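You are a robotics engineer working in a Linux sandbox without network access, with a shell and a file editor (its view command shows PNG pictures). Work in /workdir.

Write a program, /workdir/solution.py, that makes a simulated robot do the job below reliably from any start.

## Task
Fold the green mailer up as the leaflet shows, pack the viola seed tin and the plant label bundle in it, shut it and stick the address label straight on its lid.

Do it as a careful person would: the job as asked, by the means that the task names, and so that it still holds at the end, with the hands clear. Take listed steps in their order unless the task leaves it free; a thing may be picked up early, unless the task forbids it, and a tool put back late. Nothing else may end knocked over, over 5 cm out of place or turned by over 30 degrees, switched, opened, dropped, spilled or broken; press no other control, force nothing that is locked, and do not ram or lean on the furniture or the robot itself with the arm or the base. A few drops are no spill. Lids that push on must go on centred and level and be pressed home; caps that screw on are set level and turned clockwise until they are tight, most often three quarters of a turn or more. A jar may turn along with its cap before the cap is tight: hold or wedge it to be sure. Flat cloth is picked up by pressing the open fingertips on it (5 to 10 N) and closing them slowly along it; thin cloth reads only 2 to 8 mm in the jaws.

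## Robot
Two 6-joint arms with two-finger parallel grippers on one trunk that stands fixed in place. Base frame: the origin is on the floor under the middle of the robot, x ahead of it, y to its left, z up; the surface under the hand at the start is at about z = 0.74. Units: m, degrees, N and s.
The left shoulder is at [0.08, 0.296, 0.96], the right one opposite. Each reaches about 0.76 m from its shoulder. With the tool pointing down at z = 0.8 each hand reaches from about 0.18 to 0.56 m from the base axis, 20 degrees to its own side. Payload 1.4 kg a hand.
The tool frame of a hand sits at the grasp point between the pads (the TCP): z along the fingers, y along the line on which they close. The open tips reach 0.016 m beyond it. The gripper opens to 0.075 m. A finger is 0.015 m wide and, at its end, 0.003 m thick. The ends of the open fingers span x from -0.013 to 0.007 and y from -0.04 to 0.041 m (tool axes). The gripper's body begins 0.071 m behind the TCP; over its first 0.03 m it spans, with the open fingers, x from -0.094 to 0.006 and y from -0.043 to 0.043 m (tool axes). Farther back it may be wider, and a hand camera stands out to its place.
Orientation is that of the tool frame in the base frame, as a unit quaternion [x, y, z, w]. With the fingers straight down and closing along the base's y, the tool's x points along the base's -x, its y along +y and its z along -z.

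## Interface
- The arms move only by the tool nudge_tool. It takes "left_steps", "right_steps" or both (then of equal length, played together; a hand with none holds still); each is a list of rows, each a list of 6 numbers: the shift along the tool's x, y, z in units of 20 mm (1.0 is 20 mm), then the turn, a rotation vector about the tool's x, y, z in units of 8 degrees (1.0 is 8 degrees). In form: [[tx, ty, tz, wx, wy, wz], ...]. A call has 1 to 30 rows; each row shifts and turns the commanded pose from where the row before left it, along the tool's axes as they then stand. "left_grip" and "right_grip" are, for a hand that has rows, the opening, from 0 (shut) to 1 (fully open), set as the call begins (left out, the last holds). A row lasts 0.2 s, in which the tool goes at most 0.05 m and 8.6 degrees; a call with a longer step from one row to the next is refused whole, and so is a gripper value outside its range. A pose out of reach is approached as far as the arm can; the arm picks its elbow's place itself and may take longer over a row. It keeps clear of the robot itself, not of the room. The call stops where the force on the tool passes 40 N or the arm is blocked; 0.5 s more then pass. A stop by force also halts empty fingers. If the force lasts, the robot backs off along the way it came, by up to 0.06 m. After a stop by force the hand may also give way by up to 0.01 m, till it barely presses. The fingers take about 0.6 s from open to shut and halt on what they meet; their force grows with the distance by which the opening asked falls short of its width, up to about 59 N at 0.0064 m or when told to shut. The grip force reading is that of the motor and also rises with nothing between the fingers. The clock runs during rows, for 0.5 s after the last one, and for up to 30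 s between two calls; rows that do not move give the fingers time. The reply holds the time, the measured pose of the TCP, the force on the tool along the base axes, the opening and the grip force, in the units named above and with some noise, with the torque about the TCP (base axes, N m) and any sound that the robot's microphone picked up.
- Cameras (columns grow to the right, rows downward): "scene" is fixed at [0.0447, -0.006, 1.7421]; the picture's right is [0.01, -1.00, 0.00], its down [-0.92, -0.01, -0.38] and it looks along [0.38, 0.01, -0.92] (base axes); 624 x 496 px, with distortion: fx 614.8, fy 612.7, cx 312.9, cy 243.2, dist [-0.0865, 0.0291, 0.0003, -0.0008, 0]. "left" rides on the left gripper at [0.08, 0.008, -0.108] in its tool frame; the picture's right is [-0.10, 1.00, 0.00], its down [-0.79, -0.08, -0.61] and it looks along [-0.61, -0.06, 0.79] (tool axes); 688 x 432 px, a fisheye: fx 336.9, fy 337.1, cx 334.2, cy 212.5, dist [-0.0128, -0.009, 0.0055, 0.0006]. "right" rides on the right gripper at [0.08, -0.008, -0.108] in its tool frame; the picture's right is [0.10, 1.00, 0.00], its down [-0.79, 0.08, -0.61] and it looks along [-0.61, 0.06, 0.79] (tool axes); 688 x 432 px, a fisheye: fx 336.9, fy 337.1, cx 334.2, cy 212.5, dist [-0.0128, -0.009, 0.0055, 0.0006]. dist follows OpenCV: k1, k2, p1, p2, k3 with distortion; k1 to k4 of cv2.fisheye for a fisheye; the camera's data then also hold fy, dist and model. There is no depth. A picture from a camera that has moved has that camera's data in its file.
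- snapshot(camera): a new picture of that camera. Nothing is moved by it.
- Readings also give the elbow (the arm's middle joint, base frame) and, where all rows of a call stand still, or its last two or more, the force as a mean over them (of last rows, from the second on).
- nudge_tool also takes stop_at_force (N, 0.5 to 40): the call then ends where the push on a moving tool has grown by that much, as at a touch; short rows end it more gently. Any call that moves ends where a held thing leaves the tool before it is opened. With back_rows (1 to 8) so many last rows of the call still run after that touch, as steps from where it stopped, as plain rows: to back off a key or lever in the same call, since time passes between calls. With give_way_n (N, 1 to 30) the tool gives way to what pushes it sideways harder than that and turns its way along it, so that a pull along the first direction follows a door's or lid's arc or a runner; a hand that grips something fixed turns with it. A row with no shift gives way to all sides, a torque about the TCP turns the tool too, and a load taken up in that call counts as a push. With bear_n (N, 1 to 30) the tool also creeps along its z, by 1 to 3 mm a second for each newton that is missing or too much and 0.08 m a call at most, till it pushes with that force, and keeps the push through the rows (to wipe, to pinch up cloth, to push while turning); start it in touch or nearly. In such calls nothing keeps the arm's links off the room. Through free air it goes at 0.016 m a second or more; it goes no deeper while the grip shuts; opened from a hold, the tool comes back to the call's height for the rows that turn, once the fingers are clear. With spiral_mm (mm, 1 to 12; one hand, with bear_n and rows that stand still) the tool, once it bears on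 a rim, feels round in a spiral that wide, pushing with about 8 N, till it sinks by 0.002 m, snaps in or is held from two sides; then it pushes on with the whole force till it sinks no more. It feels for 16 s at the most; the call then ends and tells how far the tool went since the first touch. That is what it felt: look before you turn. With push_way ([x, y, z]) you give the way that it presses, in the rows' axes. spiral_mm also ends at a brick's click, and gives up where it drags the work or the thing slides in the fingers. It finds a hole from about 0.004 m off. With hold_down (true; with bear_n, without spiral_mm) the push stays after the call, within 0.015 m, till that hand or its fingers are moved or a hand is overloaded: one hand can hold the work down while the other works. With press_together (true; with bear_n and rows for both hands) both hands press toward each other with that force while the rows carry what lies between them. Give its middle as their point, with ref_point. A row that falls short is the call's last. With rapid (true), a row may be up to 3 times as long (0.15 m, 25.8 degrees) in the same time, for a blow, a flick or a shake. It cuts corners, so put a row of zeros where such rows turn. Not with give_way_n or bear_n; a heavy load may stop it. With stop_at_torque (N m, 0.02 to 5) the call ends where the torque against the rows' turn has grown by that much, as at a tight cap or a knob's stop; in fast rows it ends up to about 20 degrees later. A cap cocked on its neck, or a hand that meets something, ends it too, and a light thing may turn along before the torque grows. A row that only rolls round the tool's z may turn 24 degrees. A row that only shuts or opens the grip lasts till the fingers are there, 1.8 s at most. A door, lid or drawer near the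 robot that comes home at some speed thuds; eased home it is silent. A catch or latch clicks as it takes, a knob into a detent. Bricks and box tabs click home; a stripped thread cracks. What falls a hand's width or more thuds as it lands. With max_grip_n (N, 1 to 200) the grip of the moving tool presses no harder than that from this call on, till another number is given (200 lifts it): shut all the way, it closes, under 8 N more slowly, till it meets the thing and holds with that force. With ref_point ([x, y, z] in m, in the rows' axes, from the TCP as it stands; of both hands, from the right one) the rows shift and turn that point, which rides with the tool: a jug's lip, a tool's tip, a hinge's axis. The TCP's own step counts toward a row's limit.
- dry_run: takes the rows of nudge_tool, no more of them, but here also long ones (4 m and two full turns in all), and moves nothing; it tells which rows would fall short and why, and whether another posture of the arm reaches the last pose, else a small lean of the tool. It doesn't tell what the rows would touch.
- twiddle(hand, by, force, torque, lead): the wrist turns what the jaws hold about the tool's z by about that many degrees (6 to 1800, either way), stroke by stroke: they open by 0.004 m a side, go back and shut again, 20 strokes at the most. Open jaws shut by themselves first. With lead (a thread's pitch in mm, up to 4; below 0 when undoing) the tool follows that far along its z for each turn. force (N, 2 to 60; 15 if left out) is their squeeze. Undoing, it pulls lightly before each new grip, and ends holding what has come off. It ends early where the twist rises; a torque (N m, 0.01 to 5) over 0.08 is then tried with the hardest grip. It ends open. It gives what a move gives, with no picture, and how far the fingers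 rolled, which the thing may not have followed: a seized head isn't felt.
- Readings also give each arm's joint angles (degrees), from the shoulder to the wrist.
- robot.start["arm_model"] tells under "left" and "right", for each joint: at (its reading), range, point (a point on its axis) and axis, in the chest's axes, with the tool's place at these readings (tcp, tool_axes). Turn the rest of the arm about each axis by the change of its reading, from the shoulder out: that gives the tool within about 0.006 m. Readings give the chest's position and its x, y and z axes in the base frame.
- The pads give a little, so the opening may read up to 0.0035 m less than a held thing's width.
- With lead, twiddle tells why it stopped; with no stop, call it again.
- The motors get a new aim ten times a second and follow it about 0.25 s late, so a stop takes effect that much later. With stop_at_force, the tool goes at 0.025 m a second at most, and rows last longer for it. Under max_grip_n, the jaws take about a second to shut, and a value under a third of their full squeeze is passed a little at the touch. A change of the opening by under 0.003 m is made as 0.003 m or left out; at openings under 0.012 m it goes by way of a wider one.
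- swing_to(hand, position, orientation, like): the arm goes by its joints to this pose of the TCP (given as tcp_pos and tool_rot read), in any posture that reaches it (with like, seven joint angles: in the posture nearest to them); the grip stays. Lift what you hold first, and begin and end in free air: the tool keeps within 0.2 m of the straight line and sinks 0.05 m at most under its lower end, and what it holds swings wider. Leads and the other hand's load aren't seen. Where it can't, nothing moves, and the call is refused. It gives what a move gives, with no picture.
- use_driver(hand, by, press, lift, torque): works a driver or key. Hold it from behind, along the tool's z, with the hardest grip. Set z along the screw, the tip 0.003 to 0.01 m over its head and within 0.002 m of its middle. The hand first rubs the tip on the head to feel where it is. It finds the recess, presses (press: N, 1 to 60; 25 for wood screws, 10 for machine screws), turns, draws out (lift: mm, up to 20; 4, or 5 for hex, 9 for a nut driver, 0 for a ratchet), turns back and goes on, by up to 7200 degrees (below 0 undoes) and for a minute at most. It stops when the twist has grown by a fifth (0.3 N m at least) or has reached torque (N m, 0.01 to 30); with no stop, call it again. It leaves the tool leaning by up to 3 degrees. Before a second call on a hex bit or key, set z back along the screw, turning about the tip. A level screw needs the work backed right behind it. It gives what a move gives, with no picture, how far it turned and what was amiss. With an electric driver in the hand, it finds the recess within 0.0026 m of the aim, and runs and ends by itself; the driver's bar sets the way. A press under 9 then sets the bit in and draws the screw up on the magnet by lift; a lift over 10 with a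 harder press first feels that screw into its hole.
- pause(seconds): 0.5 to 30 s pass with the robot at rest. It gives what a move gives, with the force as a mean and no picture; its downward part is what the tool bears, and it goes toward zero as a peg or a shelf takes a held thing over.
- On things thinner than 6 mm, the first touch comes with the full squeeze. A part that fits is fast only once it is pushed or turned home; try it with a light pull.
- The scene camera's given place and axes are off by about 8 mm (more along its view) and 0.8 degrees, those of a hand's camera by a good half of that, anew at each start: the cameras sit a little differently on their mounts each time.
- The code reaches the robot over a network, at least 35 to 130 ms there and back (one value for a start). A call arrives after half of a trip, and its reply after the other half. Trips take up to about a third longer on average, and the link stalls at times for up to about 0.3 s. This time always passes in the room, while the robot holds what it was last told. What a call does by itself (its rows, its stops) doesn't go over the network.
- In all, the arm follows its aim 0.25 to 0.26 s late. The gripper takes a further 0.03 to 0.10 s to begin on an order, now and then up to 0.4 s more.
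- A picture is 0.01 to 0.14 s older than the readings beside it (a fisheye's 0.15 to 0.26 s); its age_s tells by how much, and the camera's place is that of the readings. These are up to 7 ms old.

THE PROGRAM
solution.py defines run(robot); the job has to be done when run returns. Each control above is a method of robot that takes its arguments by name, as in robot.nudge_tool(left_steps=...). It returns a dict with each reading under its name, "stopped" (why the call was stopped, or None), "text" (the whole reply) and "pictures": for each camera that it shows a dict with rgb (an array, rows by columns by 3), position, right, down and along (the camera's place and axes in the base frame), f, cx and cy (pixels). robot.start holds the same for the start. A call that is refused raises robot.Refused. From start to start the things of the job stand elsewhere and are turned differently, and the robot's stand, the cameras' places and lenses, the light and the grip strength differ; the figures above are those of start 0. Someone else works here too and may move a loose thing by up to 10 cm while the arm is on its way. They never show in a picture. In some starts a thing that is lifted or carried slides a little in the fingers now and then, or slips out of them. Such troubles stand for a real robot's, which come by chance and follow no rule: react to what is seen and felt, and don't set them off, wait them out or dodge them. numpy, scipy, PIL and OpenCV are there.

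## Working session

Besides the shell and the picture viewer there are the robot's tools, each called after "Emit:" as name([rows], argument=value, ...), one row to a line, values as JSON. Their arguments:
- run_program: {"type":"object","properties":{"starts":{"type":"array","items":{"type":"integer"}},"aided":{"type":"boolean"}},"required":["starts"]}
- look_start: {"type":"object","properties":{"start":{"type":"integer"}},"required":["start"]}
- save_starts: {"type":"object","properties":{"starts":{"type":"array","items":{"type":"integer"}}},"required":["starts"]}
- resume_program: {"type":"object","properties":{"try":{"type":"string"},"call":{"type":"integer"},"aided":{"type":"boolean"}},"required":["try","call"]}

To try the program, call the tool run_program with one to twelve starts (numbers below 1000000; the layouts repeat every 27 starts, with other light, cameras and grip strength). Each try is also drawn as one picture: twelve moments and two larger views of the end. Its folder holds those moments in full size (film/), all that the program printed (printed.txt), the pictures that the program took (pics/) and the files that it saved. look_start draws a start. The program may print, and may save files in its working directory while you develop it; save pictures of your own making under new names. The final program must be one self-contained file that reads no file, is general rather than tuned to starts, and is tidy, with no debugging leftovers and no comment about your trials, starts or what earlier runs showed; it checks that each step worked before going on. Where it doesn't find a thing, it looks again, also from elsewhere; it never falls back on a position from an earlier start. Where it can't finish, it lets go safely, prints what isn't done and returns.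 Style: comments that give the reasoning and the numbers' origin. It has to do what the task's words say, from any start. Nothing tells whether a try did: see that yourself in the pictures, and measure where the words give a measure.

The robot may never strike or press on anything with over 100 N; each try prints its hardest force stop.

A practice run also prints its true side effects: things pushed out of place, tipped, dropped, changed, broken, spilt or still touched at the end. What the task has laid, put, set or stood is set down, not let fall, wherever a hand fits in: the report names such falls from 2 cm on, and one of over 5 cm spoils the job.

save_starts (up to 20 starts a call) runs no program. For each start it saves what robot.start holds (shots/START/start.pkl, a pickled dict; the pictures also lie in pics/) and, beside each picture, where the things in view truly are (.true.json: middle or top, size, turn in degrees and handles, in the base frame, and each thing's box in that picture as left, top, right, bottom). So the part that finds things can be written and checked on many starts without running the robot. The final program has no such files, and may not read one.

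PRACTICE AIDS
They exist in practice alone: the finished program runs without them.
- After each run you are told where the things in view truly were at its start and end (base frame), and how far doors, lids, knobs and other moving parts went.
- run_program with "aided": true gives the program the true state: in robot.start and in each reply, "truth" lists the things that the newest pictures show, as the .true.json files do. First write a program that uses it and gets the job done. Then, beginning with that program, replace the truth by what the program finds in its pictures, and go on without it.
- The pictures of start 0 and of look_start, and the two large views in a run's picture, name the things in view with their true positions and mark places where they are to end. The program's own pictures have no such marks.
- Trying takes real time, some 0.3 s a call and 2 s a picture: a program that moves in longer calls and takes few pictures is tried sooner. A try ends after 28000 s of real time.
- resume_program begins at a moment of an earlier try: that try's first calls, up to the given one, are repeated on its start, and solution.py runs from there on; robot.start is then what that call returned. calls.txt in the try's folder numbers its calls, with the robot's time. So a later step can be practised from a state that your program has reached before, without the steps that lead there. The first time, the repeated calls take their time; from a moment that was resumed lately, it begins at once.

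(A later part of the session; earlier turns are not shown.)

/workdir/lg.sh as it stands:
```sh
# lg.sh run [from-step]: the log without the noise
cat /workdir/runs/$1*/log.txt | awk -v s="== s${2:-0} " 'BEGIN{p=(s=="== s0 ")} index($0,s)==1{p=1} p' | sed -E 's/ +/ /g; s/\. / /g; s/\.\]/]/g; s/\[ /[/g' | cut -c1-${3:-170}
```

Emit:
run_program(starts=[7,8,9,12,14,15,17,24,26], aided=true)

```text
start 7: the program ran to its end; ended at 1318 s after 669 calls; force stops 2, the hardest at 44 N; side effects: none; picture: runs/111_start7/film.png
truly, at the start (base frame, m): green mailer middle [0.319, 0.037, 0.741], turned -98.0 degrees; viola seed tin middle [0.314, 0.444, 0.748], turned -5.0 degrees; green mailer inside top [0.323, 0.037, 0.743], turned -98.0 degrees; plant label bundle middle [0.495, 0.25, 0.748], turned 23.0 degrees; address label middle [0.369, -0.28, 0.815], turned -91.0 degrees; green mailer right outer wall middle [0.301, -0.085, 0.741], turned to -0.0 degrees (shut 90.0, open 0.0); green mailer right front ear middle [0.221, -0.063, 0.741], turned to -0.0 degrees (shut 90.0, open 0.0); green mailer front wall middle [0.236, 0.05, 0.741], turned to 0.0 degrees (shut 90.0, open 0.0); green mailer right wall top middle [0.296, -0.119, 0.741], turned to 0.0 degrees (shut 90.0, open 0.0); green mailer right back ear middle [0.384, -0.087, 0.741], turned to 0.0 degrees (shut 90.0, open 0.0); green mailer right inner wall middle [0.291, -0.152, 0.741], turned to 0.0 degrees (shut 90.0, open 0.0); green mailer back wall middle [0.402, 0.025, 0.741], turned to -0.0 degrees (shut 90.0, open 0.0); green mailer left inner wall middle [0.347, 0.227, 0.741], turned to 0.0 degrees (shut 90.0, open 0.0); green mailer left wall top middle [0.342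, 0.194, 0.741], turned to 0.0 degrees (shut 90.0, open 0.0); green mailer left outer wall middle [0.337, 0.16, 0.741], turned to -0.0 degrees (shut 90.0, open 0.0); green mailer left front ear middle [0.254, 0.162, 0.741], turned to -0.0 degrees (shut 90.0, open 0.0)
truly, at the end (base frame, m): address label middle [0.423, -0.011, 0.802], turned -91.0 degrees; green mailer left wall top middle [0.422, 0.102, 0.803], turned to 81.8 degrees (shut 90.0, open 0.0); green mailer right wall top middle [0.415, -0.078, 0.802], turned to 91.3 degrees (shut 90.0, open 0.0); label feeder middle [0.41, -0.28, 0.777], turned -91.0 degrees; green mailer left outer wall middle [0.422, 0.106, 0.772], turned to 89.6 degrees (shut 90.0, open 0.0); green mailer right outer wall middle [0.415, -0.081, 0.772], turned to 89.5 degrees (shut 90.0, open 0.0); green mailer left inner wall middle [0.422, 0.099, 0.773], turned to 97.4 degrees (shut 90.0, open 0.0); green mailer left lid wing middle [0.422, 0.095, 0.778], turned to 89.0 degrees (shut 90.0, open 0.0); green mailer right inner wall middle [0.415, -0.074, 0.772], turned to 88.0 degrees (shut 90.0, open 0.0); green mailer right lid wing middle [0.416, -0.065, 0.778], turned to 101.8 degrees (shut 90.0, open 0.0); green mailer lid middle [0.419, 0.012, 0.8], turned to 91.4 degrees (shut 90.0, open 0.0); green mailer front wall middle [0.364, 0.014, 0.772], turned to 89.3 degrees (shut 90.0, open 0.0); green mailer back wall middle [0.471, 0.01, 0.772], turned to 91.1 degrees (shut 90.0, open 0.0); leaflet middle [0.723, 0.017, 0.873], turned -88.0 degrees; blue blotter middle [0.393, 0.635, 0.751], turned -89.0 degrees; batten rest middle [0.356, 0.635, 0.744], turned -90.0 degrees
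truly, parts that move: green mailer right outer wall turns from 90 (shut) to 0 (open) degrees: -0 at the start, -4.4 to 90.6 on the way, 89.5 at the end; green mailer right front ear turns from 90 (shut) to 0 (open) degrees: -0 at the start, -33.6 to 159.2 on the way, 89.5 at the end; green mailer front wall turns from 90 (shut) to 0 (open) degrees: 0 at the start, 0 to 146.6 on the way, 89.3 at the end; green mailer right wall top turns from 90 (shut) to 0 (open) degrees: 0 at the start, -0.5 to 98.9 on the way, 91.3 at the end; green mailer right back ear turns from 90 (shut) to 0 (open) degrees: 0 at the start, -29.9 to 165.9 on the way, 89.5 at the end; green mailer right inner wall turns from 90 (shut) to 0 (open) degrees: 0 at the start, -0.5 to 110.3 on the way, 88 at the end; green mailer back wall turns from 90 (shut) to 0 (open) degrees: -0 at the start, -0 to 93 on the way, 91.1 at the end; green mailer left inner wall turns from 90 (shut) to 0 (open) degrees: 0 at the start, 0 to 109.8 on the way, 97.4 at the end
145 While trying to fold the front wall: a move stopped in row 4 (left hand): the force on the tool passed its limit at 44 N (the readings are from after the stop).
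The mailer is folded, packed, shut and labelled.

start 8: the program ran to its end; ended at 1421 s after 729 calls; force stops 1, the hardest at 40 N; side effects: none; picture: runs/111_start8/film.png
truly, at the start (base frame, m): green mailer middle [0.291, 0.1, 0.741], turned -114.0 degrees; viola seed tin middle [0.523, 0.278, 0.748], turned 9.0 degrees; green mailer inside top [0.294, 0.099, 0.743], turned -114.0 degrees; plant label bundle middle [0.279, 0.403, 0.748], turned 143.0 degrees; address label middle [0.393, -0.292, 0.815], turned -100.0 degrees; green mailer right outer wall middle [0.24, -0.013, 0.741], turned to -0.0 degrees (shut 90.0, open 0.0); green mailer right wall top middle [0.227, -0.044, 0.741], turned to 0.0 degrees (shut 90.0, open 0.0); green mailer right back ear middle [0.32, -0.037, 0.741], turned to 0.0 degrees (shut 90.0, open 0.0); green mailer right inner wall middle [0.213, -0.075, 0.741], turned to 0.0 degrees (shut 90.0, open 0.0); green mailer right front ear middle [0.169, 0.03, 0.741], turned to -0.0 degrees (shut 90.0, open 0.0); green mailer back wall middle [0.368, 0.066, 0.741], turned to -0.0 degrees (shut 90.0, open 0.0); green mailer front wall middle [0.214, 0.134, 0.741], turned to 0.0 degrees (shut 90.0, open 0.0); green mailer right lid wing middle [0.401, -0.063, 0.741], turned to 0.0 degrees (shut 90.0, open 0.0); green mailer lid middle [0.443, 0.033, 0.741], turned to -0.0 degrees (shut 90.0, open 0.0); green mailer left front ear middle [0.261, 0.237, 0.741], turned to -0.0 degrees (shut 90.0, open 0.0); green mailer left wall top middle [0.354, 0.245, 0.741], turned to 0.0 degrees (shut 90.0, open 0.0)
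truly, at the end (base frame, m): address label middle [0.405, -0.03, 0.802], turned -91.0 degrees; green mailer left wall top middle [0.408, 0.085, 0.803], turned to 81.1 degrees (shut 90.0, open 0.0); green mailer right wall top middle [0.408, -0.095, 0.803], turned to 89.7 degrees (shut 90.0, open 0.0); label feeder middle [0.433, -0.3, 0.777], turned -100.0 degrees; green mailer left outer wall middle [0.408, 0.088, 0.772], turned to 89.6 degrees (shut 90.0, open 0.0); green mailer right outer wall middle [0.408, -0.099, 0.772], turned to 89.5 degrees (shut 90.0, open 0.0); green mailer left inner wall middle [0.408, 0.081, 0.774], turned to 98.1 degrees (shut 90.0, open 0.0); green mailer left lid wing middle [0.409, 0.077, 0.778], turned to 89.1 degrees (shut 90.0, open 0.0); green mailer right lid wing middle [0.409, -0.087, 0.778], turned to 89.0 degrees (shut 90.0, open 0.0); green mailer right inner wall middle [0.408, -0.091, 0.773], turned to 89.7 degrees (shut 90.0, open 0.0); green mailer lid middle [0.408, -0.005, 0.8], turned to 91.4 degrees (shut 90.0, open 0.0); green mailer front wall middle [0.354, -0.005, 0.772], turned to 89.3 degrees (shut 90.0, open 0.0); green mailer tuck flap middle [0.357, -0.005, 0.771], turned to 88.1 degrees (shut 90.0, open 0.0); green mailer back wall middle [0.461, -0.005, 0.772], turned to 91.1 degrees (shut 90.0, open 0.0); leaflet middle [0.717, 0.136, 0.873], turned -87.0 degrees; blue blotter middle [0.393, 0.585, 0.751], turned -89.0 degrees
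truly, parts that move: green mailer right outer wall turns from 90 (shut) to 0 (open) degrees: -0 at the start, -0.3 to 90.5 on the way, 89.5 at the end; green mailer right wall top turns from 90 (shut) to 0 (open) degrees: 0 at the start, 0 to 99.1 on the way, 89.7 at the end; green mailer right back ear turns from 90 (shut) to 0 (open) degrees: 0 at the start, -26.1 to 159.5 on the way, 89.5 at the end; green mailer right inner wall turns from 90 (shut) to 0 (open) degrees: 0 at the start, -0.1 to 112.5 on the way, 89.7 at the end; green mailer right front ear turns from 90 (shut) to 0 (open) degrees: -0 at the start, -27.9 to 155.2 on the way, 89.5 at the end; green mailer back wall turns from 90 (shut) to 0 (open) degrees: -0 at the start, -0 to 94.1 on the way, 91.1 at the end; green mailer front wall turns from 90 (shut) to 0 (open) degrees: 0 at the start, 0 to 146.8 on the way, 89.3 at the end; green mailer right lid wing turns from 90 (shut) to 0 (open) degrees: 0 at the start, -48.8 to 161.6 on the way, 89 at the end
390 While trying to fold the other side wall: the crease outer_r is at 26 degrees.
510 While trying to pack the label bundle: the jaws missed the plant label bundle.
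The mailer is folded, packed, shut and labelled.

start 9: the program ran to its end; ended at 1193 s after 623 calls; force stops 0; side effects: none; picture: runs/111_start9/film.png
truly, at the start (base frame, m): green mailer middle [0.314, -0.061, 0.741], turned -63.0 degrees; viola seed tin middle [0.262, 0.291, 0.748], turned 75.0 degrees; green mailer inside top [0.318, -0.059, 0.743], turned -63.0 degrees; plant label bundle middle [0.44, 0.319, 0.748], turned -145.0 degrees; address label middle [0.47, -0.329, 0.815], turned -111.0 degrees; green mailer left back ear middle [0.337, 0.077, 0.741], turned to 0.0 degrees (shut 90.0, open 0.0); green mailer front wall middle [0.24, -0.099, 0.741], turned to 0.0 degrees (shut 90.0, open 0.0); green mailer left inner wall middle [0.228, 0.109, 0.741], turned to 0.0 degrees (shut 90.0, open 0.0); green mailer left wall top middle [0.243, 0.08, 0.741], turned to 0.0 degrees (shut 90.0, open 0.0); green mailer right outer wall middle [0.371, -0.172, 0.741], turned to -0.0 degrees (shut 90.0, open 0.0); green mailer left outer wall middle [0.258, 0.049, 0.741], turned to -0.0 degrees (shut 90.0, open 0.0); green mailer back wall middle [0.39, -0.023, 0.741], turned to -0.0 degrees (shut 90.0, open 0.0); green mailer right front ear middle [0.292, -0.2, 0.741], turned to -0.0 degrees (shut 90.0, open 0.0); green mailer left lid wing middle [0.416, 0.107, 0.741], turned to 0.0 degrees (shut 90.0, open 0.0); green mailer right back ear middle [0.439, -0.125, 0.741], turned to 0.0 degrees (shut 90.0, open 0.0); green mailer right wall top middle [0.386, -0.202, 0.741], turned to 0.0 degrees (shut 90.0, open 0.0)
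truly, at the end (base frame, m): address label middle [0.412, -0.051, 0.802], turned -90.0 degrees; green mailer left wall top middle [0.409, 0.065, 0.803], turned to 82.9 degrees (shut 90.0, open 0.0); green mailer right wall top middle [0.409, -0.115, 0.802], turned to 90.7 degrees (shut 90.0, open 0.0); green mailer left outer wall middle [0.409, 0.069, 0.772], turned to 89.6 degrees (shut 90.0, open 0.0); green mailer left inner wall middle [0.409, 0.061, 0.773], turned to 96.4 degrees (shut 90.0, open 0.0); green mailer left lid wing middle [0.41, 0.057, 0.778], turned to 89.0 degrees (shut 90.0, open 0.0); green mailer right outer wall middle [0.409, -0.119, 0.772], turned to 89.5 degrees (shut 90.0, open 0.0); green mailer right lid wing middle [0.41, -0.107, 0.778], turned to 89.0 degrees (shut 90.0, open 0.0); green mailer right inner wall middle [0.409, -0.111, 0.772], turned to 88.6 degrees (shut 90.0, open 0.0); label feeder middle [0.507, -0.344, 0.777], turned -111.0 degrees; green mailer lid middle [0.409, -0.025, 0.8], turned to 91.5 degrees (shut 90.0, open 0.0); green mailer front wall middle [0.355, -0.025, 0.772], turned to 89.4 degrees (shut 90.0, open 0.0); green mailer back wall middle [0.462, -0.025, 0.772], turned to 91.1 degrees (shut 90.0, open 0.0); leaflet middle [0.693, -0.004, 0.873], turned -78.0 degrees; blue blotter middle [0.393, 0.535, 0.751], turned -89.0 degrees; batten rest middle [0.356, 0.535, 0.744], turned -90.0 degrees
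truly, parts that move: green mailer left back ear turns from 90 (shut) to 0 (open) degrees: 0 at the start, -27.8 to 165.3 on the way, 89.5 at the end; green mailer front wall turns from 90 (shut) to 0 (open) degrees: 0 at the start, 0 to 144.6 on the way, 89.4 at the end; green mailer left inner wall turns from 90 (shut) to 0 (open) degrees: 0 at the start, 0 to 108.7 on the way, 96.4 at the end; green mailer left wall top turns from 90 (shut) to 0 (open) degrees: 0 at the start, -0.4 to 99.2 on the way, 82.9 at the end; green mailer right outer wall turns from 90 (shut) to 0 (open) degrees: -0 at the start, -0.1 to 90.4 on the way, 89.5 at the end; green mailer left outer wall turns from 90 (shut) to 0 (open) degrees: -0 at the start, -6.9 to 90.6 on the way, 89.6 at the end; green mailer back wall turns from 90 (shut) to 0 (open) degrees: -0 at the start, -0 to 93.3 on the way, 91.1 at the end; green mailer right front ear turns from 90 (shut) to 0 (open) degrees: -0 at the start, -22.8 to 153.3 on the way, 89.5 at the end
The mailer is folded, packed, shut and labelled.

start 12: the program ran to its end; ended at 1200 s after 616 calls; force stops 0; side effects: none; picture: runs/111_start12/film.png
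truly, at the start (base frame, m): green mailer middle [0.37, 0.127, 0.741], turned -58.0 degrees; viola seed tin middle [0.335, 0.412, 0.748], turned 59.0 degrees; green mailer inside top [0.374, 0.129, 0.743], turned -58.0 degrees; plant label bundle middle [0.477, 0.458, 0.748], turned -79.0 degrees; address label middle [0.532, -0.207, 0.815], turned -115.0 degrees; green mailer front wall middle [0.299, 0.083, 0.741], turned to 0.0 degrees (shut 90.0, open 0.0); green mailer right front ear middle [0.359, -0.013, 0.741], turned to -0.0 degrees (shut 90.0, open 0.0); green mailer left inner wall middle [0.27, 0.29, 0.741], turned to 0.0 degrees (shut 90.0, open 0.0); green mailer left wall top middle [0.288, 0.261, 0.741], turned to 0.0 degrees (shut 90.0, open 0.0); green mailer left outer wall middle [0.305, 0.232, 0.741], turned to -0.0 degrees (shut 90.0, open 0.0); green mailer left front ear middle [0.241, 0.18, 0.741], turned to -0.0 degrees (shut 90.0, open 0.0); green mailer left back ear middle [0.381, 0.267, 0.741], turned to 0.0 degrees (shut 90.0, open 0.0); green mailer right outer wall middle [0.435, 0.021, 0.741], turned to -0.0 degrees (shut 90.0, open 0.0); green mailer right wall top middle [0.453, -0.008, 0.741], turned to 0.0 degrees (shut 90.0, open 0.0); green mailer right inner wall middle [0.47, -0.036, 0.741], turned to 0.0 degrees (shut 90.0, open 0.0); green mailer left lid wing middle [0.458, 0.303, 0.741], turned to 0.0 degrees (shut 90.0, open 0.0)
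truly, at the end (base frame, m): address label middle [0.412, -0.034, 0.802], turned -91.0 degrees; green mailer left wall top middle [0.409, 0.081, 0.803], turned to 84.0 degrees (shut 90.0, open 0.0); green mailer right wall top middle [0.408, -0.099, 0.803], turned to 90.3 degrees (shut 90.0, open 0.0); green mailer left outer wall middle [0.409, 0.084, 0.772], turned to 89.6 degrees (shut 90.0, open 0.0); green mailer left inner wall middle [0.409, 0.077, 0.773], turned to 95.3 degrees (shut 90.0, open 0.0); green mailer right outer wall middle [0.408, -0.103, 0.772], turned to 89.5 degrees (shut 90.0, open 0.0); green mailer left lid wing middle [0.41, 0.073, 0.778], turned to 89.0 degrees (shut 90.0, open 0.0); green mailer right lid wing middle [0.41, -0.092, 0.778], turned to 89.0 degrees (shut 90.0, open 0.0); green mailer right inner wall middle [0.408, -0.096, 0.773], turned to 89.0 degrees (shut 90.0, open 0.0); label feeder middle [0.569, -0.223, 0.777], turned -115.0 degrees; green mailer lid middle [0.409, -0.009, 0.8], turned to 91.4 degrees (shut 90.0, open 0.0); green mailer front wall middle [0.355, -0.009, 0.772], turned to 89.3 degrees (shut 90.0, open 0.0); green mailer back wall middle [0.462, -0.009, 0.772], turned to 91.1 degrees (shut 90.0, open 0.0); leaflet middle [0.79, 0.198, 0.873], turned -87.0 degrees
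truly, parts that move: green mailer front wall turns from 90 (shut) to 0 (open) degrees: 0 at the start, 0 to 146.3 on the way, 89.3 at the end; green mailer right front ear turns from 90 (shut) to 0 (open) degrees: -0 at the start, -27.6 to 155.9 on the way, 89.5 at the end; green mailer left inner wall turns from 90 (shut) to 0 (open) degrees: 0 at the start, -0.3 to 109.8 on the way, 95.3 at the end; green mailer left wall top turns from 90 (shut) to 0 (open) degrees: 0 at the start, -0.3 to 98.3 on the way, 84 at the end; green mailer left outer wall turns from 90 (shut) to 0 (open) degrees: -0 at the start, -7.2 to 90.5 on the way, 89.6 at the end; green mailer left front ear turns from 90 (shut) to 0 (open) degrees: -0 at the start, -32.6 to 157.2 on the way, 89.5 at the end; green mailer left back ear turns from 90 (shut) to 0 (open) degrees: 0 at the start, -33.1 to 163.2 on the way, 89.5 at the end; green mailer right outer wall turns from 90 (shut) to 0 (open) degrees: -0 at the start, -0.2 to 90.5 on the way, 89.5 at the end
388 While trying to pack the seed tin: the jaws missed the viola seed tin.
The mailer is folded, packed, shut and labelled.

start 14: the program ran to its end; ended at 1116 s after 565 calls; force stops 0; side effects: none; picture: runs/111_start14/film.png
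truly, at the start (base frame, m): green mailer middle [0.411, 0.073, 0.741], turned -65.0 degrees; viola seed tin middle [0.407, 0.384, 0.748], turned 114.0 degrees; green mailer inside top [0.415, 0.075, 0.743], turned -65.0 degrees; plant label bundle middle [0.511, 0.346, 0.748], turned 97.0 degrees; address label middle [0.58, -0.241, 0.815], turned -118.0 degrees; green mailer left inner wall middle [0.331, 0.247, 0.741], turned to 0.0 degrees (shut 90.0, open 0.0); green mailer left wall top middle [0.345, 0.216, 0.741], turned to 0.0 degrees (shut 90.0, open 0.0); green mailer left outer wall middle [0.359, 0.186, 0.741], turned to -0.0 degrees (shut 90.0, open 0.0); green mailer left front ear middle [0.289, 0.142, 0.741], turned to -0.0 degrees (shut 90.0, open 0.0); green mailer front wall middle [0.335, 0.038, 0.741], turned to 0.0 degrees (shut 90.0, open 0.0); green mailer right front ear middle [0.383, -0.065, 0.741], turned to -0.0 degrees (shut 90.0, open 0.0); green mailer left back ear middle [0.439, 0.211, 0.741], turned to 0.0 degrees (shut 90.0, open 0.0); green mailer right outer wall middle [0.463, -0.04, 0.741], turned to -0.0 degrees (shut 90.0, open 0.0); green mailer left lid wing middle [0.519, 0.237, 0.741], turned to 0.0 degrees (shut 90.0, open 0.0); green mailer back wall middle [0.488, 0.108, 0.741], turned to -0.0 degrees (shut 90.0, open 0.0); green mailer right wall top middle [0.477, -0.071, 0.741], turned to 0.0 degrees (shut 90.0, open 0.0)
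truly, at the end (base frame, m): address label middle [0.393, 0.02, 0.802], turned -85.0 degrees; green mailer left wall top middle [0.381, 0.131, 0.803], turned to 80.1 degrees (shut 90.0, open 0.0); green mailer right wall top middle [0.394, -0.049, 0.802], turned to 91.6 degrees (shut 90.0, open 0.0); green mailer left outer wall middle [0.38, 0.134, 0.772], turned to 89.6 degrees (shut 90.0, open 0.0); green mailer right outer wall middle [0.394, -0.052, 0.772], turned to 89.6 degrees (shut 90.0, open 0.0); green mailer left inner wall middle [0.381, 0.127, 0.774], turned to 99.1 degrees (shut 90.0, open 0.0); green mailer right inner wall middle [0.394, -0.045, 0.772], turned to 87.7 degrees (shut 90.0, open 0.0); green mailer right lid wing middle [0.394, -0.039, 0.778], turned to 95.3 degrees (shut 90.0, open 0.0); green mailer lid middle [0.388, 0.041, 0.8], turned to 91.5 degrees (shut 90.0, open 0.0); green mailer front wall middle [0.334, 0.037, 0.772], turned to 89.3 degrees (shut 90.0, open 0.0); green mailer back wall middle [0.44, 0.045, 0.772], turned to 91.1 degrees (shut 90.0, open 0.0); label feeder middle [0.616, -0.261, 0.777], turned -118.0 degrees; pink blotter middle [0.373, 0.585, 0.751], turned -91.0 degrees; cover card middle [0.458, 0.585, 0.751], turned -89.0 degrees; batten rest middle [0.506, 0.585, 0.744], turned -90.0 degrees; blue blotter middle [0.543, 0.585, 0.751], turned -89.0 degrees
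truly, parts that move: green mailer left inner wall turns from 90 (shut) to 0 (open) degrees: 0 at the start, -0.1 to 109.2 on the way, 99.1 at the end; green mailer left wall top turns from 90 (shut) to 0 (open) degrees: 0 at the start, 0 to 90.5 on the way, 80.1 at the end; green mailer left outer wall turns from 90 (shut) to 0 (open) degrees: -0 at the start, -0 to 90.6 on the way, 89.6 at the end; green mailer left front ear turns from 90 (shut) to 0 (open) degrees: -0 at the start, -27.9 to 161.9 on the way, 89.5 at the end; green mailer front wall turns from 90 (shut) to 0 (open) degrees: 0 at the start, -11.9 to 146.6 on the way, 89.3 at the end; green mailer right front ear turns from 90 (shut) to 0 (open) degrees: -0 at the start, -34.5 to 154.8 on the way, 89.5 at the end; green mailer left back ear turns from 90 (shut) to 0 (open) degrees: 0 at the start, -27.8 to 168.2 on the way, 89.5 at the end; green mailer right outer wall turns from 90 (shut) to 0 (open) degrees: -0 at the start, -18 to 90.4 on the way, 89.6 at the end
The mailer is folded, packed, shut and labelled.

start 15: the program ran to its end; ended at 1314 s after 673 calls; force stops 0; side effects: none; picture: runs/111_start15/film.png
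truly, at the start (base frame, m): green mailer middle [0.365, 0.149, 0.741], turned -111.0 degrees; viola seed tin middle [0.273, 0.47, 0.748], turned -131.0 degrees; green mailer inside top [0.368, 0.147, 0.743], turned -111.0 degrees; plant label bundle middle [0.537, 0.429, 0.748], turned -106.0 degrees; address label middle [0.515, -0.128, 0.815], turned -94.0 degrees; green mailer right wall top middle [0.308, 0.002, 0.741], turned to 0.0 degrees (shut 90.0, open 0.0); green mailer right inner wall middle [0.296, -0.03, 0.741], turned to 0.0 degrees (shut 90.0, open 0.0); green mailer right outer wall middle [0.32, 0.033, 0.741], turned to -0.0 degrees (shut 90.0, open 0.0); green mailer right front ear middle [0.247, 0.073, 0.741], turned to -0.0 degrees (shut 90.0, open 0.0); green mailer left front ear middle [0.328, 0.284, 0.741], turned to -0.0 degrees (shut 90.0, open 0.0); green mailer left inner wall middle [0.433, 0.327, 0.741], turned to 0.0 degrees (shut 90.0, open 0.0); green mailer left wall top middle [0.421, 0.296, 0.741], turned to 0.0 degrees (shut 90.0, open 0.0); green mailer left outer wall middle [0.409, 0.265, 0.741], turned to -0.0 degrees (shut 90.0, open 0.0); green mailer right back ear middle [0.401, 0.013, 0.741], turned to 0.0 degrees (shut 90.0, open 0.0); green mailer front wall middle [0.286, 0.179, 0.741], turned to 0.0 degrees (shut 90.0, open 0.0); green mailer left back ear middle [0.482, 0.225, 0.741], turned to 0.0 degrees (shut 90.0, open 0.0)
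truly, at the end (base frame, m): green mailer middle [0.381, 0.009, 0.741], turned -102.0 degrees; address label middle [0.381, -0.018, 0.802], turned -102.0 degrees; green mailer left wall top middle [0.399, 0.097, 0.802], turned to 91.4 degrees (shut 90.0, open 0.0); green mailer right wall top middle [0.362, -0.079, 0.803], turned to 79.9 degrees (shut 90.0, open 0.0); green mailer left outer wall middle [0.4, 0.101, 0.772], turned to 89.6 degrees (shut 90.0, open 0.0); green mailer right outer wall middle [0.361, -0.082, 0.772], turned to 89.6 degrees (shut 90.0, open 0.0); green mailer left lid wing middle [0.399, 0.09, 0.778], turned to 89.0 degrees (shut 90.0, open 0.0); green mailer left inner wall middle [0.398, 0.094, 0.772], turned to 87.9 degrees (shut 90.0, open 0.0); green mailer right inner wall middle [0.363, -0.075, 0.774], turned to 99.4 degrees (shut 90.0, open 0.0); green mailer lid middle [0.381, 0.009, 0.8], turned to 91.5 degrees (shut 90.0, open 0.0); green mailer front wall middle [0.328, 0.02, 0.772], turned to 89.3 degrees (shut 90.0, open 0.0); green mailer back wall middle [0.432, -0.002, 0.772], turned to 91.1 degrees (shut 90.0, open 0.0); label feeder middle [0.556, -0.131, 0.777], turned -94.0 degrees; leaflet middle [0.756, 0.108, 0.873], turned -94.0 degrees; cover card middle [0.358, 0.635, 0.751], turned -89.0 degrees; batten rest middle [0.406, 0.635, 0.744], turned -90.0 degrees
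truly, parts that move: green mailer right wall top turns from 90 (shut) to 0 (open) degrees: 0 at the start, -0.2 to 83 on the way, 79.9 at the end; green mailer right inner wall turns from 90 (shut) to 0 (open) degrees: 0 at the start, -0.1 to 110.1 on the way, 99.4 at the end; green mailer right outer wall turns from 90 (shut) to 0 (open) degrees: -0 at the start, -0.1 to 90.4 on the way, 89.6 at the end; green mailer right front ear turns from 90 (shut) to 0 (open) degrees: -0 at the start, -27.7 to 154.7 on the way, 89.5 at the end; green mailer left front ear turns from 90 (shut) to 0 (open) degrees: -0 at the start, -34 to 159.1 on the way, 89.5 at the end; green mailer left inner wall turns from 90 (shut) to 0 (open) degrees: 0 at the start, -0.1 to 106.9 on the way, 87.9 at the end; green mailer left wall top turns from 90 (shut) to 0 (open) degrees: 0 at the start, -0.2 to 99.2 on the way, 91.4 at the end; green mailer left outer wall turns from 90 (shut) to 0 (open) degrees: -0 at the start, -5.3 to 90.4 on the way, 89.6 at the end
580 While trying to fold the right wing: the crease wing_r is at 21 degrees.
The mailer is folded, packed, shut and labelled.

start 17: the program ran to its end; ended at 1386 s after 734 calls; force stops 0; side effects: none; picture: runs/111_start17/film.png
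truly, at the start (base frame, m): green mailer middle [0.328, 0.018, 0.741], turned -81.0 degrees; viola seed tin middle [0.374, 0.387, 0.748], turned 14.0 degrees; green mailer inside top [0.332, 0.019, 0.743], turned -81.0 degrees; plant label bundle middle [0.445, 0.254, 0.748], turned 43.0 degrees; address label middle [0.491, -0.346, 0.815], turned -94.0 degrees; green mailer right outer wall middle [0.347, -0.104, 0.741], turned to -0.0 degrees (shut 90.0, open 0.0); green mailer right wall top middle [0.352, -0.138, 0.741], turned to 0.0 degrees (shut 90.0, open 0.0); green mailer right front ear middle [0.263, -0.106, 0.741], turned to -0.0 degrees (shut 90.0, open 0.0); green mailer left inner wall middle [0.299, 0.207, 0.741], turned to 0.0 degrees (shut 90.0, open 0.0); green mailer right inner wall middle [0.357, -0.171, 0.741], turned to 0.0 degrees (shut 90.0, open 0.0); green mailer left wall top middle [0.304, 0.174, 0.741], turned to 0.0 degrees (shut 90.0, open 0.0); green mailer right back ear middle [0.427, -0.082, 0.741], turned to 0.0 degrees (shut 90.0, open 0.0); green mailer left back ear middle [0.393, 0.143, 0.741], turned to 0.0 degrees (shut 90.0, open 0.0); green mailer left outer wall middle [0.309, 0.141, 0.741], turned to -0.0 degrees (shut 90.0, open 0.0); green mailer front wall middle [0.245, 0.006, 0.741], turned to 0.0 degrees (shut 90.0, open 0.0); green mailer left lid wing middle [0.477, 0.146, 0.741], turned to 0.0 degrees (shut 90.0, open 0.0)
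truly, at the end (base frame, m): green mailer middle [0.441, 0.029, 0.741], turned -90.0 degrees; viola seed tin middle [0.461, 0.022, 0.751], turned -90.0 degrees; green mailer inside top [0.445, 0.029, 0.743], turned -90.0 degrees; plant label bundle middle [0.408, 0.042, 0.751], turned -89.0 degrees; address label middle [0.491, -0.346, 0.815], turned -94.0 degrees; green mailer left lid wing middle [0.438, 0.111, 0.814], turned to 89.0 degrees (shut 90.0, open 0.0); green mailer left wall top middle [0.441, 0.119, 0.803], turned to 78.4 degrees (shut 90.0, open 0.0); green mailer right wall top middle [0.441, -0.062, 0.802], turned to 91.2 degrees (shut 90.0, open 0.0); green mailer right lid wing middle [0.438, -0.05, 0.814], turned to 97.7 degrees (shut 90.0, open 0.0); green mailer left outer wall middle [0.442, 0.122, 0.772], turned to 89.7 degrees (shut 90.0, open 0.0); green mailer left inner wall middle [0.441, 0.115, 0.774], turned to 100.8 degrees (shut 90.0, open 0.0); green mailer right outer wall middle [0.441, -0.065, 0.772], turned to 89.6 degrees (shut 90.0, open 0.0); green mailer tuck flap middle [0.384, 0.029, 0.852], turned to 56.8 degrees (shut 90.0, open 0.0); green mailer lid middle [0.451, 0.029, 0.832], turned to 53.7 degrees (shut 90.0, open 0.0); green mailer front wall middle [0.388, 0.029, 0.772], turned to 90.8 degrees (shut 90.0, open 0.0); green mailer back wall middle [0.494, 0.029, 0.772], turned to 91.2 degrees (shut 90.0, open 0.0)
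truly, parts that move: green mailer right outer wall turns from 90 (shut) to 0 (open) degrees: -0 at the start, -4.8 to 90.5 on the way, 89.6 at the end; green mailer right wall top turns from 90 (shut) to 0 (open) degrees: 0 at the start, -0.3 to 99 on the way, 91.2 at the end; green mailer right front ear turns from 90 (shut) to 0 (open) degrees: -0 at the start, -33.7 to 156.7 on the way, 89.5 at the end; green mailer left inner wall turns from 90 (shut) to 0 (open) degrees: 0 at the start, 0 to 111 on the way, 100.8 at the end; green mailer right inner wall turns from 90 (shut) to 0 (open) degrees: 0 at the start, -0.1 to 110.3 on the way, 88.1 at the end; green mailer left wall top turns from 90 (shut) to 0 (open) degrees: 0 at the start, 0 to 89.5 on the way, 78.4 at the end; green mailer right back ear turns from 90 (shut) to 0 (open) degrees: 0 at the start, -27.8 to 164.2 on the way, 89.5 at the end; green mailer left back ear turns from 90 (shut) to 0 (open) degrees: 0 at the start, -27.8 to 166.4 on the way, 89.5 at the end
574 While trying to shut the lid: the crease lid is at 52 degrees.
614 While trying to shut the lid: the crease lid is at 52 degrees.
654 While trying to shut the lid: the crease lid is at 52 degrees.
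694 While trying to shut the lid: the crease lid is at 53 degrees.
734 While trying to shut the lid: the crease lid is at 52 degrees.

start 24: the program ran to its end; ended at 1056 s after 557 calls; force stops 0; side effects: none; picture: runs/111_start24/film.png
truly, at the start (base frame, m): green mailer middle [0.386, 0.042, 0.741], turned -124.0 degrees; viola seed tin middle [0.335, 0.32, 0.748], turned -94.0 degrees; green mailer inside top [0.389, 0.04, 0.743], turned -124.0 degrees; plant label bundle middle [0.439, 0.267, 0.748], turned 76.0 degrees; address label middle [0.519, -0.405, 0.815], turned -88.0 degrees; green mailer right wall top middle [0.297, -0.088, 0.741], turned to 0.0 degrees (shut 90.0, open 0.0); green mailer right inner wall middle [0.278, -0.116, 0.741], turned to 0.0 degrees (shut 90.0, open 0.0); green mailer right outer wall middle [0.316, -0.06, 0.741], turned to -0.0 degrees (shut 90.0, open 0.0); green mailer right back ear middle [0.39, -0.098, 0.741], turned to 0.0 degrees (shut 90.0, open 0.0); green mailer left front ear middle [0.382, 0.182, 0.741], turned to -0.0 degrees (shut 90.0, open 0.0); green mailer right front ear middle [0.254, -0.005, 0.741], turned to -0.0 degrees (shut 90.0, open 0.0); green mailer front wall middle [0.317, 0.089, 0.741], turned to 0.0 degrees (shut 90.0, open 0.0); green mailer right lid wing middle [0.465, -0.138, 0.741], turned to 0.0 degrees (shut 90.0, open 0.0); green mailer left outer wall middle [0.456, 0.145, 0.741], turned to -0.0 degrees (shut 90.0, open 0.0); green mailer left wall top middle [0.475, 0.173, 0.741], turned to 0.0 degrees (shut 90.0, open 0.0); green mailer left inner wall middle [0.494, 0.2, 0.741], turned to 0.0 degrees (shut 90.0, open 0.0)
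truly, at the end (base frame, m): green mailer middle [0.396, 0.023, 0.741], turned -88.0 degrees; address label middle [0.397, 0.006, 0.802], turned -89.0 degrees; green mailer right wall top middle [0.399, -0.067, 0.802], turned to 92.3 degrees (shut 90.0, open 0.0); green mailer left wall top middle [0.394, 0.113, 0.803], turned to 81.8 degrees (shut 90.0, open 0.0); green mailer right outer wall middle [0.399, -0.07, 0.772], turned to 89.6 degrees (shut 90.0, open 0.0); green mailer right inner wall middle [0.399, -0.063, 0.772], turned to 87.0 degrees (shut 90.0, open 0.0); green mailer left outer wall middle [0.394, 0.117, 0.772], turned to 89.6 degrees (shut 90.0, open 0.0); green mailer right lid wing middle [0.4, -0.054, 0.778], turned to 101.3 degrees (shut 90.0, open 0.0); green mailer left inner wall middle [0.394, 0.11, 0.773], turned to 97.4 degrees (shut 90.0, open 0.0); green mailer left lid wing middle [0.395, 0.106, 0.778], turned to 89.0 degrees (shut 90.0, open 0.0); green mailer lid middle [0.397, 0.023, 0.8], turned to 91.5 degrees (shut 90.0, open 0.0); green mailer front wall middle [0.343, 0.022, 0.772], turned to 89.3 degrees (shut 90.0, open 0.0); green mailer back wall middle [0.449, 0.025, 0.772], turned to 91.1 degrees (shut 90.0, open 0.0); cover card middle [0.408, 0.485, 0.751], turned -89.0 degrees; pink blotter middle [0.323, 0.485, 0.751], turned -91.0 degrees; batten rest middle [0.456, 0.485, 0.744], turned -90.0 degrees
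truly, parts that move: green mailer right wall top turns from 90 (shut) to 0 (open) degrees: 0 at the start, -0.3 to 96.9 on the way, 92.3 at the end; green mailer right inner wall turns from 90 (shut) to 0 (open) degrees: 0 at the start, -0.2 to 111.3 on the way, 87 at the end; green mailer right outer wall turns from 90 (shut) to 0 (open) degrees: -0 at the start, -9.2 to 90.4 on the way, 89.6 at the end; green mailer right back ear turns from 90 (shut) to 0 (open) degrees: 0 at the start, -28 to 172 on the way, 89.5 at the end; green mailer left front ear turns from 90 (shut) to 0 (open) degrees: -0 at the start, -33.7 to 161 on the way, 89.5 at the end; green mailer right front ear turns from 90 (shut) to 0 (open) degrees: -0 at the start, -31.6 to 161.5 on the way, 89.5 at the end; green mailer front wall turns from 90 (shut) to 0 (open) degrees: 0 at the start, -0.1 to 148.2 on the way, 89.3 at the end; green mailer right lid wing turns from 90 (shut) to 0 (open) degrees: 0 at the start, -8.4 to 169.2 on the way, 101.3 at the end
The mailer is folded, packed, shut and labelled.

start 26: the program ran to its end; ended at 1115 s after 586 calls; force stops 1, the hardest at 40 N; side effects: none; picture: runs/111_start26/film.png
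truly, at the start (base frame, m): green mailer middle [0.283, 0.176, 0.741], turned -91.0 degrees; viola seed tin middle [0.284, 0.469, 0.748], turned -146.0 degrees; green mailer inside top [0.287, 0.176, 0.743], turned -91.0 degrees; plant label bundle middle [0.423, 0.414, 0.748], turned 161.0 degrees; address label middle [0.389, -0.252, 0.815], turned -101.0 degrees; green mailer right wall top middle [0.281, 0.019, 0.741], turned to 0.0 degrees (shut 90.0, open 0.0); green mailer right outer wall middle [0.281, 0.052, 0.741], turned to -0.0 degrees (shut 90.0, open 0.0); green mailer right inner wall middle [0.28, -0.015, 0.741], turned to 0.0 degrees (shut 90.0, open 0.0); green mailer right front ear middle [0.199, 0.064, 0.741], turned to -0.0 degrees (shut 90.0, open 0.0); green mailer right back ear middle [0.364, 0.062, 0.741], turned to 0.0 degrees (shut 90.0, open 0.0); green mailer front wall middle [0.199, 0.178, 0.741], turned to -0.0 degrees (shut 90.0, open 0.0); green mailer left inner wall middle [0.286, 0.368, 0.741], turned to 0.0 degrees (shut 90.0, open 0.0); green mailer left wall top middle [0.286, 0.334, 0.741], turned to 0.0 degrees (shut 90.0, open 0.0); green mailer back wall middle [0.367, 0.175, 0.741], turned to -0.0 degrees (shut 90.0, open 0.0); green mailer right lid wing middle [0.448, 0.069, 0.741], turned to 0.0 degrees (shut 90.0, open 0.0); green mailer left outer wall middle [0.285, 0.3, 0.741], turned to -0.0 degrees (shut 90.0, open 0.0)
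truly, at the end (base frame, m): address label middle [0.404, -0.031, 0.802], turned -92.0 degrees; label feeder middle [0.429, -0.26, 0.777], turned -101.0 degrees; green mailer left wall top middle [0.401, 0.086, 0.803], turned to 79.2 degrees (shut 90.0, open 0.0); green mailer right wall top middle [0.4, -0.095, 0.802], turned to 91.2 degrees (shut 90.0, open 0.0); green mailer left outer wall middle [0.401, 0.089, 0.772], turned to 89.6 degrees (shut 90.0, open 0.0); green mailer right outer wall middle [0.4, -0.098, 0.772], turned to 89.6 degrees (shut 90.0, open 0.0); green mailer left inner wall middle [0.401, 0.082, 0.774], turned to 100.0 degrees (shut 90.0, open 0.0); green mailer left lid wing middle [0.402, 0.078, 0.778], turned to 89.0 degrees (shut 90.0, open 0.0); green mailer right lid wing middle [0.401, -0.087, 0.778], turned to 89.0 degrees (shut 90.0, open 0.0); green mailer right inner wall middle [0.4, -0.091, 0.772], turned to 88.1 degrees (shut 90.0, open 0.0); green mailer lid middle [0.401, -0.005, 0.8], turned to 91.5 degrees (shut 90.0, open 0.0); green mailer front wall middle [0.347, -0.004, 0.772], turned to 89.3 degrees (shut 90.0, open 0.0); green mailer back wall middle [0.453, -0.005, 0.772], turned to 91.1 degrees (shut 90.0, open 0.0); leaflet middle [0.758, 0.003, 0.873], turned -92.0 degrees
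truly, parts that move: green mailer right wall top turns from 90 (shut) to 0 (open) degrees: 0 at the start, 0 to 98.6 on the way, 91.2 at the end; green mailer right outer wall turns from 90 (shut) to 0 (open) degrees: -0 at the start, -0.2 to 90.5 on the way, 89.6 at the end; green mailer right inner wall turns from 90 (shut) to 0 (open) degrees: 0 at the start, -0.1 to 105.9 on the way, 88.1 at the end; green mailer right front ear turns from 90 (shut) to 0 (open) degrees: -0 at the start, -26.8 to 158.8 on the way, 89.5 at the end; green mailer right back ear turns from 90 (shut) to 0 (open) degrees: 0 at the start, -36.9 to 162.9 on the way, 89.5 at the end; green mailer front wall turns from 90 (shut) to 0 (open) degrees: -0 at the start, -0 to 146 on the way, 89.3 at the end; green mailer left inner wall turns from 90 (shut) to 0 (open) degrees: 0 at the start, -0.1 to 109.6 on the way, 100 at the end; green mailer left wall top turns from 90 (shut) to 0 (open) degrees: 0 at the start, -0.3 to 90.1 on the way, 79.2 at the end
The mailer is folded, packed, shut and labelled.
```

```bash
cd /workdir; sh lg.sh 111_start17 13 | head -32; for s in 7 9 12 14 15 24 26 8; do echo "# $s"; sh lg.sh 111_start$s 13 | grep -E " (press|43|fork|60|in|half|upright|pressed) " | cut -c1-120 | tail -n +3 | head -5; done
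```

```text
== s13 shut the lid call 538 clock 1049.5 MB 465
 plan [401 -1 1] Lj2=5
 plan -> [390 30 4]
543 pinched fw=89 tf=69 llw=86 rlw=98 rwt=92 | d [1 -7] 0 L[-14 88 30][1 -1 0]g8.9
551 LOOK [386 28 4] tf=75 rlw=101 rwt=82 POSE [-0.9 3.9 0.1] ERR tf=75(69)
554 press l=19 tf=116 rlw=98 rwt=92 | d [1 -4] 0 L[22 7 144][-12 2 -13]g40.0
556 43 l=29 | d [1 -4] 0 L[-7 6 125][7 1 1]g40.3
 ! 557 stopped in row 4 (left hand): the held thing left the tool; the commanded pose is now the measured one
559 fork l=53 tf=102 | d [8 -4] 0 L[-22 7 109][-5 2 -5]g28.5
561 60 l=59 | d [9 -4] 0 L[-27 7 100][-1 2 3]g28.1
563 in riw=88 | d [17 -8] 0 L[-21 2 97][10 -3 22]g29.2
565 half l=84 tf=67 llw=89 | d [14 -4] 0 L[-39 7 66][-3 3 -8]g34.4
567 upright | d [14 -4] 0 L[-46 8 73][0 4 -8]g52.2
569 pressed l=86 tf=47 | d [14 -4] 0 L[-47 7 67][0 3 0]g52.2
574 LOOK [399 30 4] fw=86 l=52 tf=59 rwt=82 riw=98 POSE [-0.3 4.1 0.2]
574 TROUBLE While trying to shut the lid: the crease lid is at 52 degrees.
592 LOOK [398 29 4] llw=113 rlw=118 ERR llw=113(89) rlw=118(98)
595 press l=84 fw=91 tf=66 llw=89 riw=88 rlw=98 rwt=92 | d [3 -2] -1 L[-37 11 69][-12 7 -22]g40.3
597 43 l=78 tf=62 | d [3 -2] -1 L[-37 10 78][-7 5 -10]g40.3
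599 fork l=72 | d [7 -2] -2 L[-33 11 92][-10 6 -11]g28.1
601 60 l=76 | d [8 -3] -2 L[-36 11 86][-8 6 -8]g28.1
603 in l=84 tf=66 | d [10 -3] -2 L[-39 10 65][-7 5 -7]g28.1
605 half | d [10 -3] -2 L[-42 10 66][-5 6 -9]g34.4
607 upright tf=63 | d [12 -3] -2 L[-47 10 72][-1 6 -9]g52.5
609 pressed tf=46 | d [12 -3] -2 L[-49 9 67][-1 4 0]g52.2
614 LOOK [408 30 3] l=52 tf=59 llw=114 rlw=119 rwt=82 riw=98 POSE [0.4 3.8 0.1] ERR llw=114(89) rlw=119(98)
614 TROUBLE While trying to shut the lid: the crease lid is at 52 degrees.
632 LOOK [407 29 3] llw=117 ERR llw=117(89) rlw=121(98)
635 press l=84 tf=66 llw=89 riw=88 rlw=98 rwt=92 | d [3 -2] -1 L[-36 11 69][-11 6 -22]g40.3
637 43 l=78 | d [3 -2] -1 L[-36 9 76][-6 5 -11]g40.3
639 fork l=72 | d [7 -2] -1 L[-34 10 91][-10 6 -12]g28.5
641 60 l=77 | d [7 -2] -1 L[-37 10 84][-9 5 -10]g28.5
# 7
600 fork l=44 | d [3 1] 0 R[-18 7 113][-3 3 -1]g28.1
 ! 601 stopped in row 4 (right hand): the held thing left the tool; the commanded pose is now the measured one
603 60 l=58 | d [3 1] 0 R[-29 7 97][-5 3 -1]g27.9
605 in l=77 tf=104 | d [6 2] 0 R[-35 7 71][-5 3 -6]g27.9
607 half l=82 tf=96 | d [6 2] 0 R[-38 7 65][-2 3 -9]g34.0
# 9
 ! 565 stopped in row 4 (left hand): the held thing left the tool; the commanded pose is now the measured one
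567 fork l=32 tf=136 | d [-7 2] 1 L[-11 6 120][6 2 7]g27.1
569 60 l=53 llw=88 | d [-7 2] 1 L[-28 7 99][-3 2 2]g27.1
571 in l=75 tf=130 | d [-3 1] 2 L[-36 5 74][-5 1 -2]g27.1
573 half l=82 tf=107 | d [-4 0] 2 L[-40 5 68][-4 1 -7]g34.7
# 12
 ! 558 stopped in row 4 (left hand): the held thing left the tool; the commanded pose is now the measured one
560 fork l=32 tf=132 | d [-5 0] 1 L[-8 4 121][6 0 5]g28.0
562 60 l=53 tf=126 | d [-5 0] 1 L[-27 5 101][-4 1 2]g27.6
564 in l=74 tf=120 | d [-1 -1] 1 L[-34 4 74][-5 -1 -4]g28.0
566 half l=82 tf=97 | d [-2 -1] 1 L[-40 5 67][-3 1 -7]g33.9
# 14
 ! 514 stopped in row 4 (left hand): the held thing left the tool; the commanded pose is now the measured one
516 fork tf=128 l=40 | d [-2 -0] 0 L[-15 7 115][2 2 2]g26.7
518 60 tf=122 l=58 | d [-3 -0] 0 L[-29 7 96][-4 3 -1]g26.7
520 in tf=116 l=77 | d [-1 -0] 1 L[-37 7 70][-6 2 -5]g27.1
522 half tf=97 l=82 | d [-1 -1] 1 L[-39 7 66][-3 3 -8]g34.0
# 15
 ! 622 stopped in row 3 (right hand): the held thing left the tool; the commanded pose is now the measured one
624 fork rlw=93 tf=112 l=47 | d [-4 -2] 3 R[-19 6 113][-3 2 -1]g26.3
626 60 tf=109 l=60 | d [-4 -2] 3 R[-30 6 95][-5 2 -2]g26.3
628 in tf=101 l=77 | d [-1 -1] 2 R[-35 5 71][-5 1 -5]g26.3
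630 half tf=96 l=83 | d [-1 -1] 2 R[-39 6 64][-3 3 -10]g34.4
# 24
508 fork l=47 | d [3 -1] 0 L[-18 6 113][-2 2 -1]g28.5
510 60 tf=112 l=61 | d [3 -1] 0 L[-28 7 95][-4 2 -3]g28.2
512 in tf=105 l=78 | d [5 -1] 0 L[-34 7 70][-4 2 -6]g28.2
514 half tf=96 l=82 | d [5 -1] 0 L[-34 6 68][2 2 -7]g34.6
516 upright tf=94 l=86 | d [1 -0] 1 L[-47 9 70][-1 5 -11]g52.5
# 26
 ! 528 stopped in row 4 (left hand): the held thing left the tool; the commanded pose is now the measured one
530 fork l=36 tf=132 | d [-4 3] 1 L[-13 4 118][4 0 5]g27.4
532 60 l=55 tf=128 | d [-4 3] 1 L[-29 5 99][-3 0 3]g27.4
534 in rlw=89 l=78 tf=122 | d [-2 2] 1 L[-37 5 70][-6 0 -4]g27.6
536 half fw=88 l=83 tf=97 | d [-2 2] 1 L[-40 5 67][-3 1 -7]g33.8
# 8
 ! 671 stopped in row 3 (left hand): the held thing left the tool; the commanded pose is now the measured one
673 fork l=41 tf=132 | d [-3 1] 0 L[-14 6 114][3 1 1]g26.9
675 60 l=56 | d [-3 1] 0 L[-27 6 97][-1 1 0]g26.9
677 in l=77 riw=90 tf=125 | d [-3 1] 1 L[-35 7 71][-4 2 -4]g26.9
679 half l=82 fw=88 rlw=89 tf=98 | d [-3 1] 0 L[-39 7 67][-2 3 -7]g34.2
```

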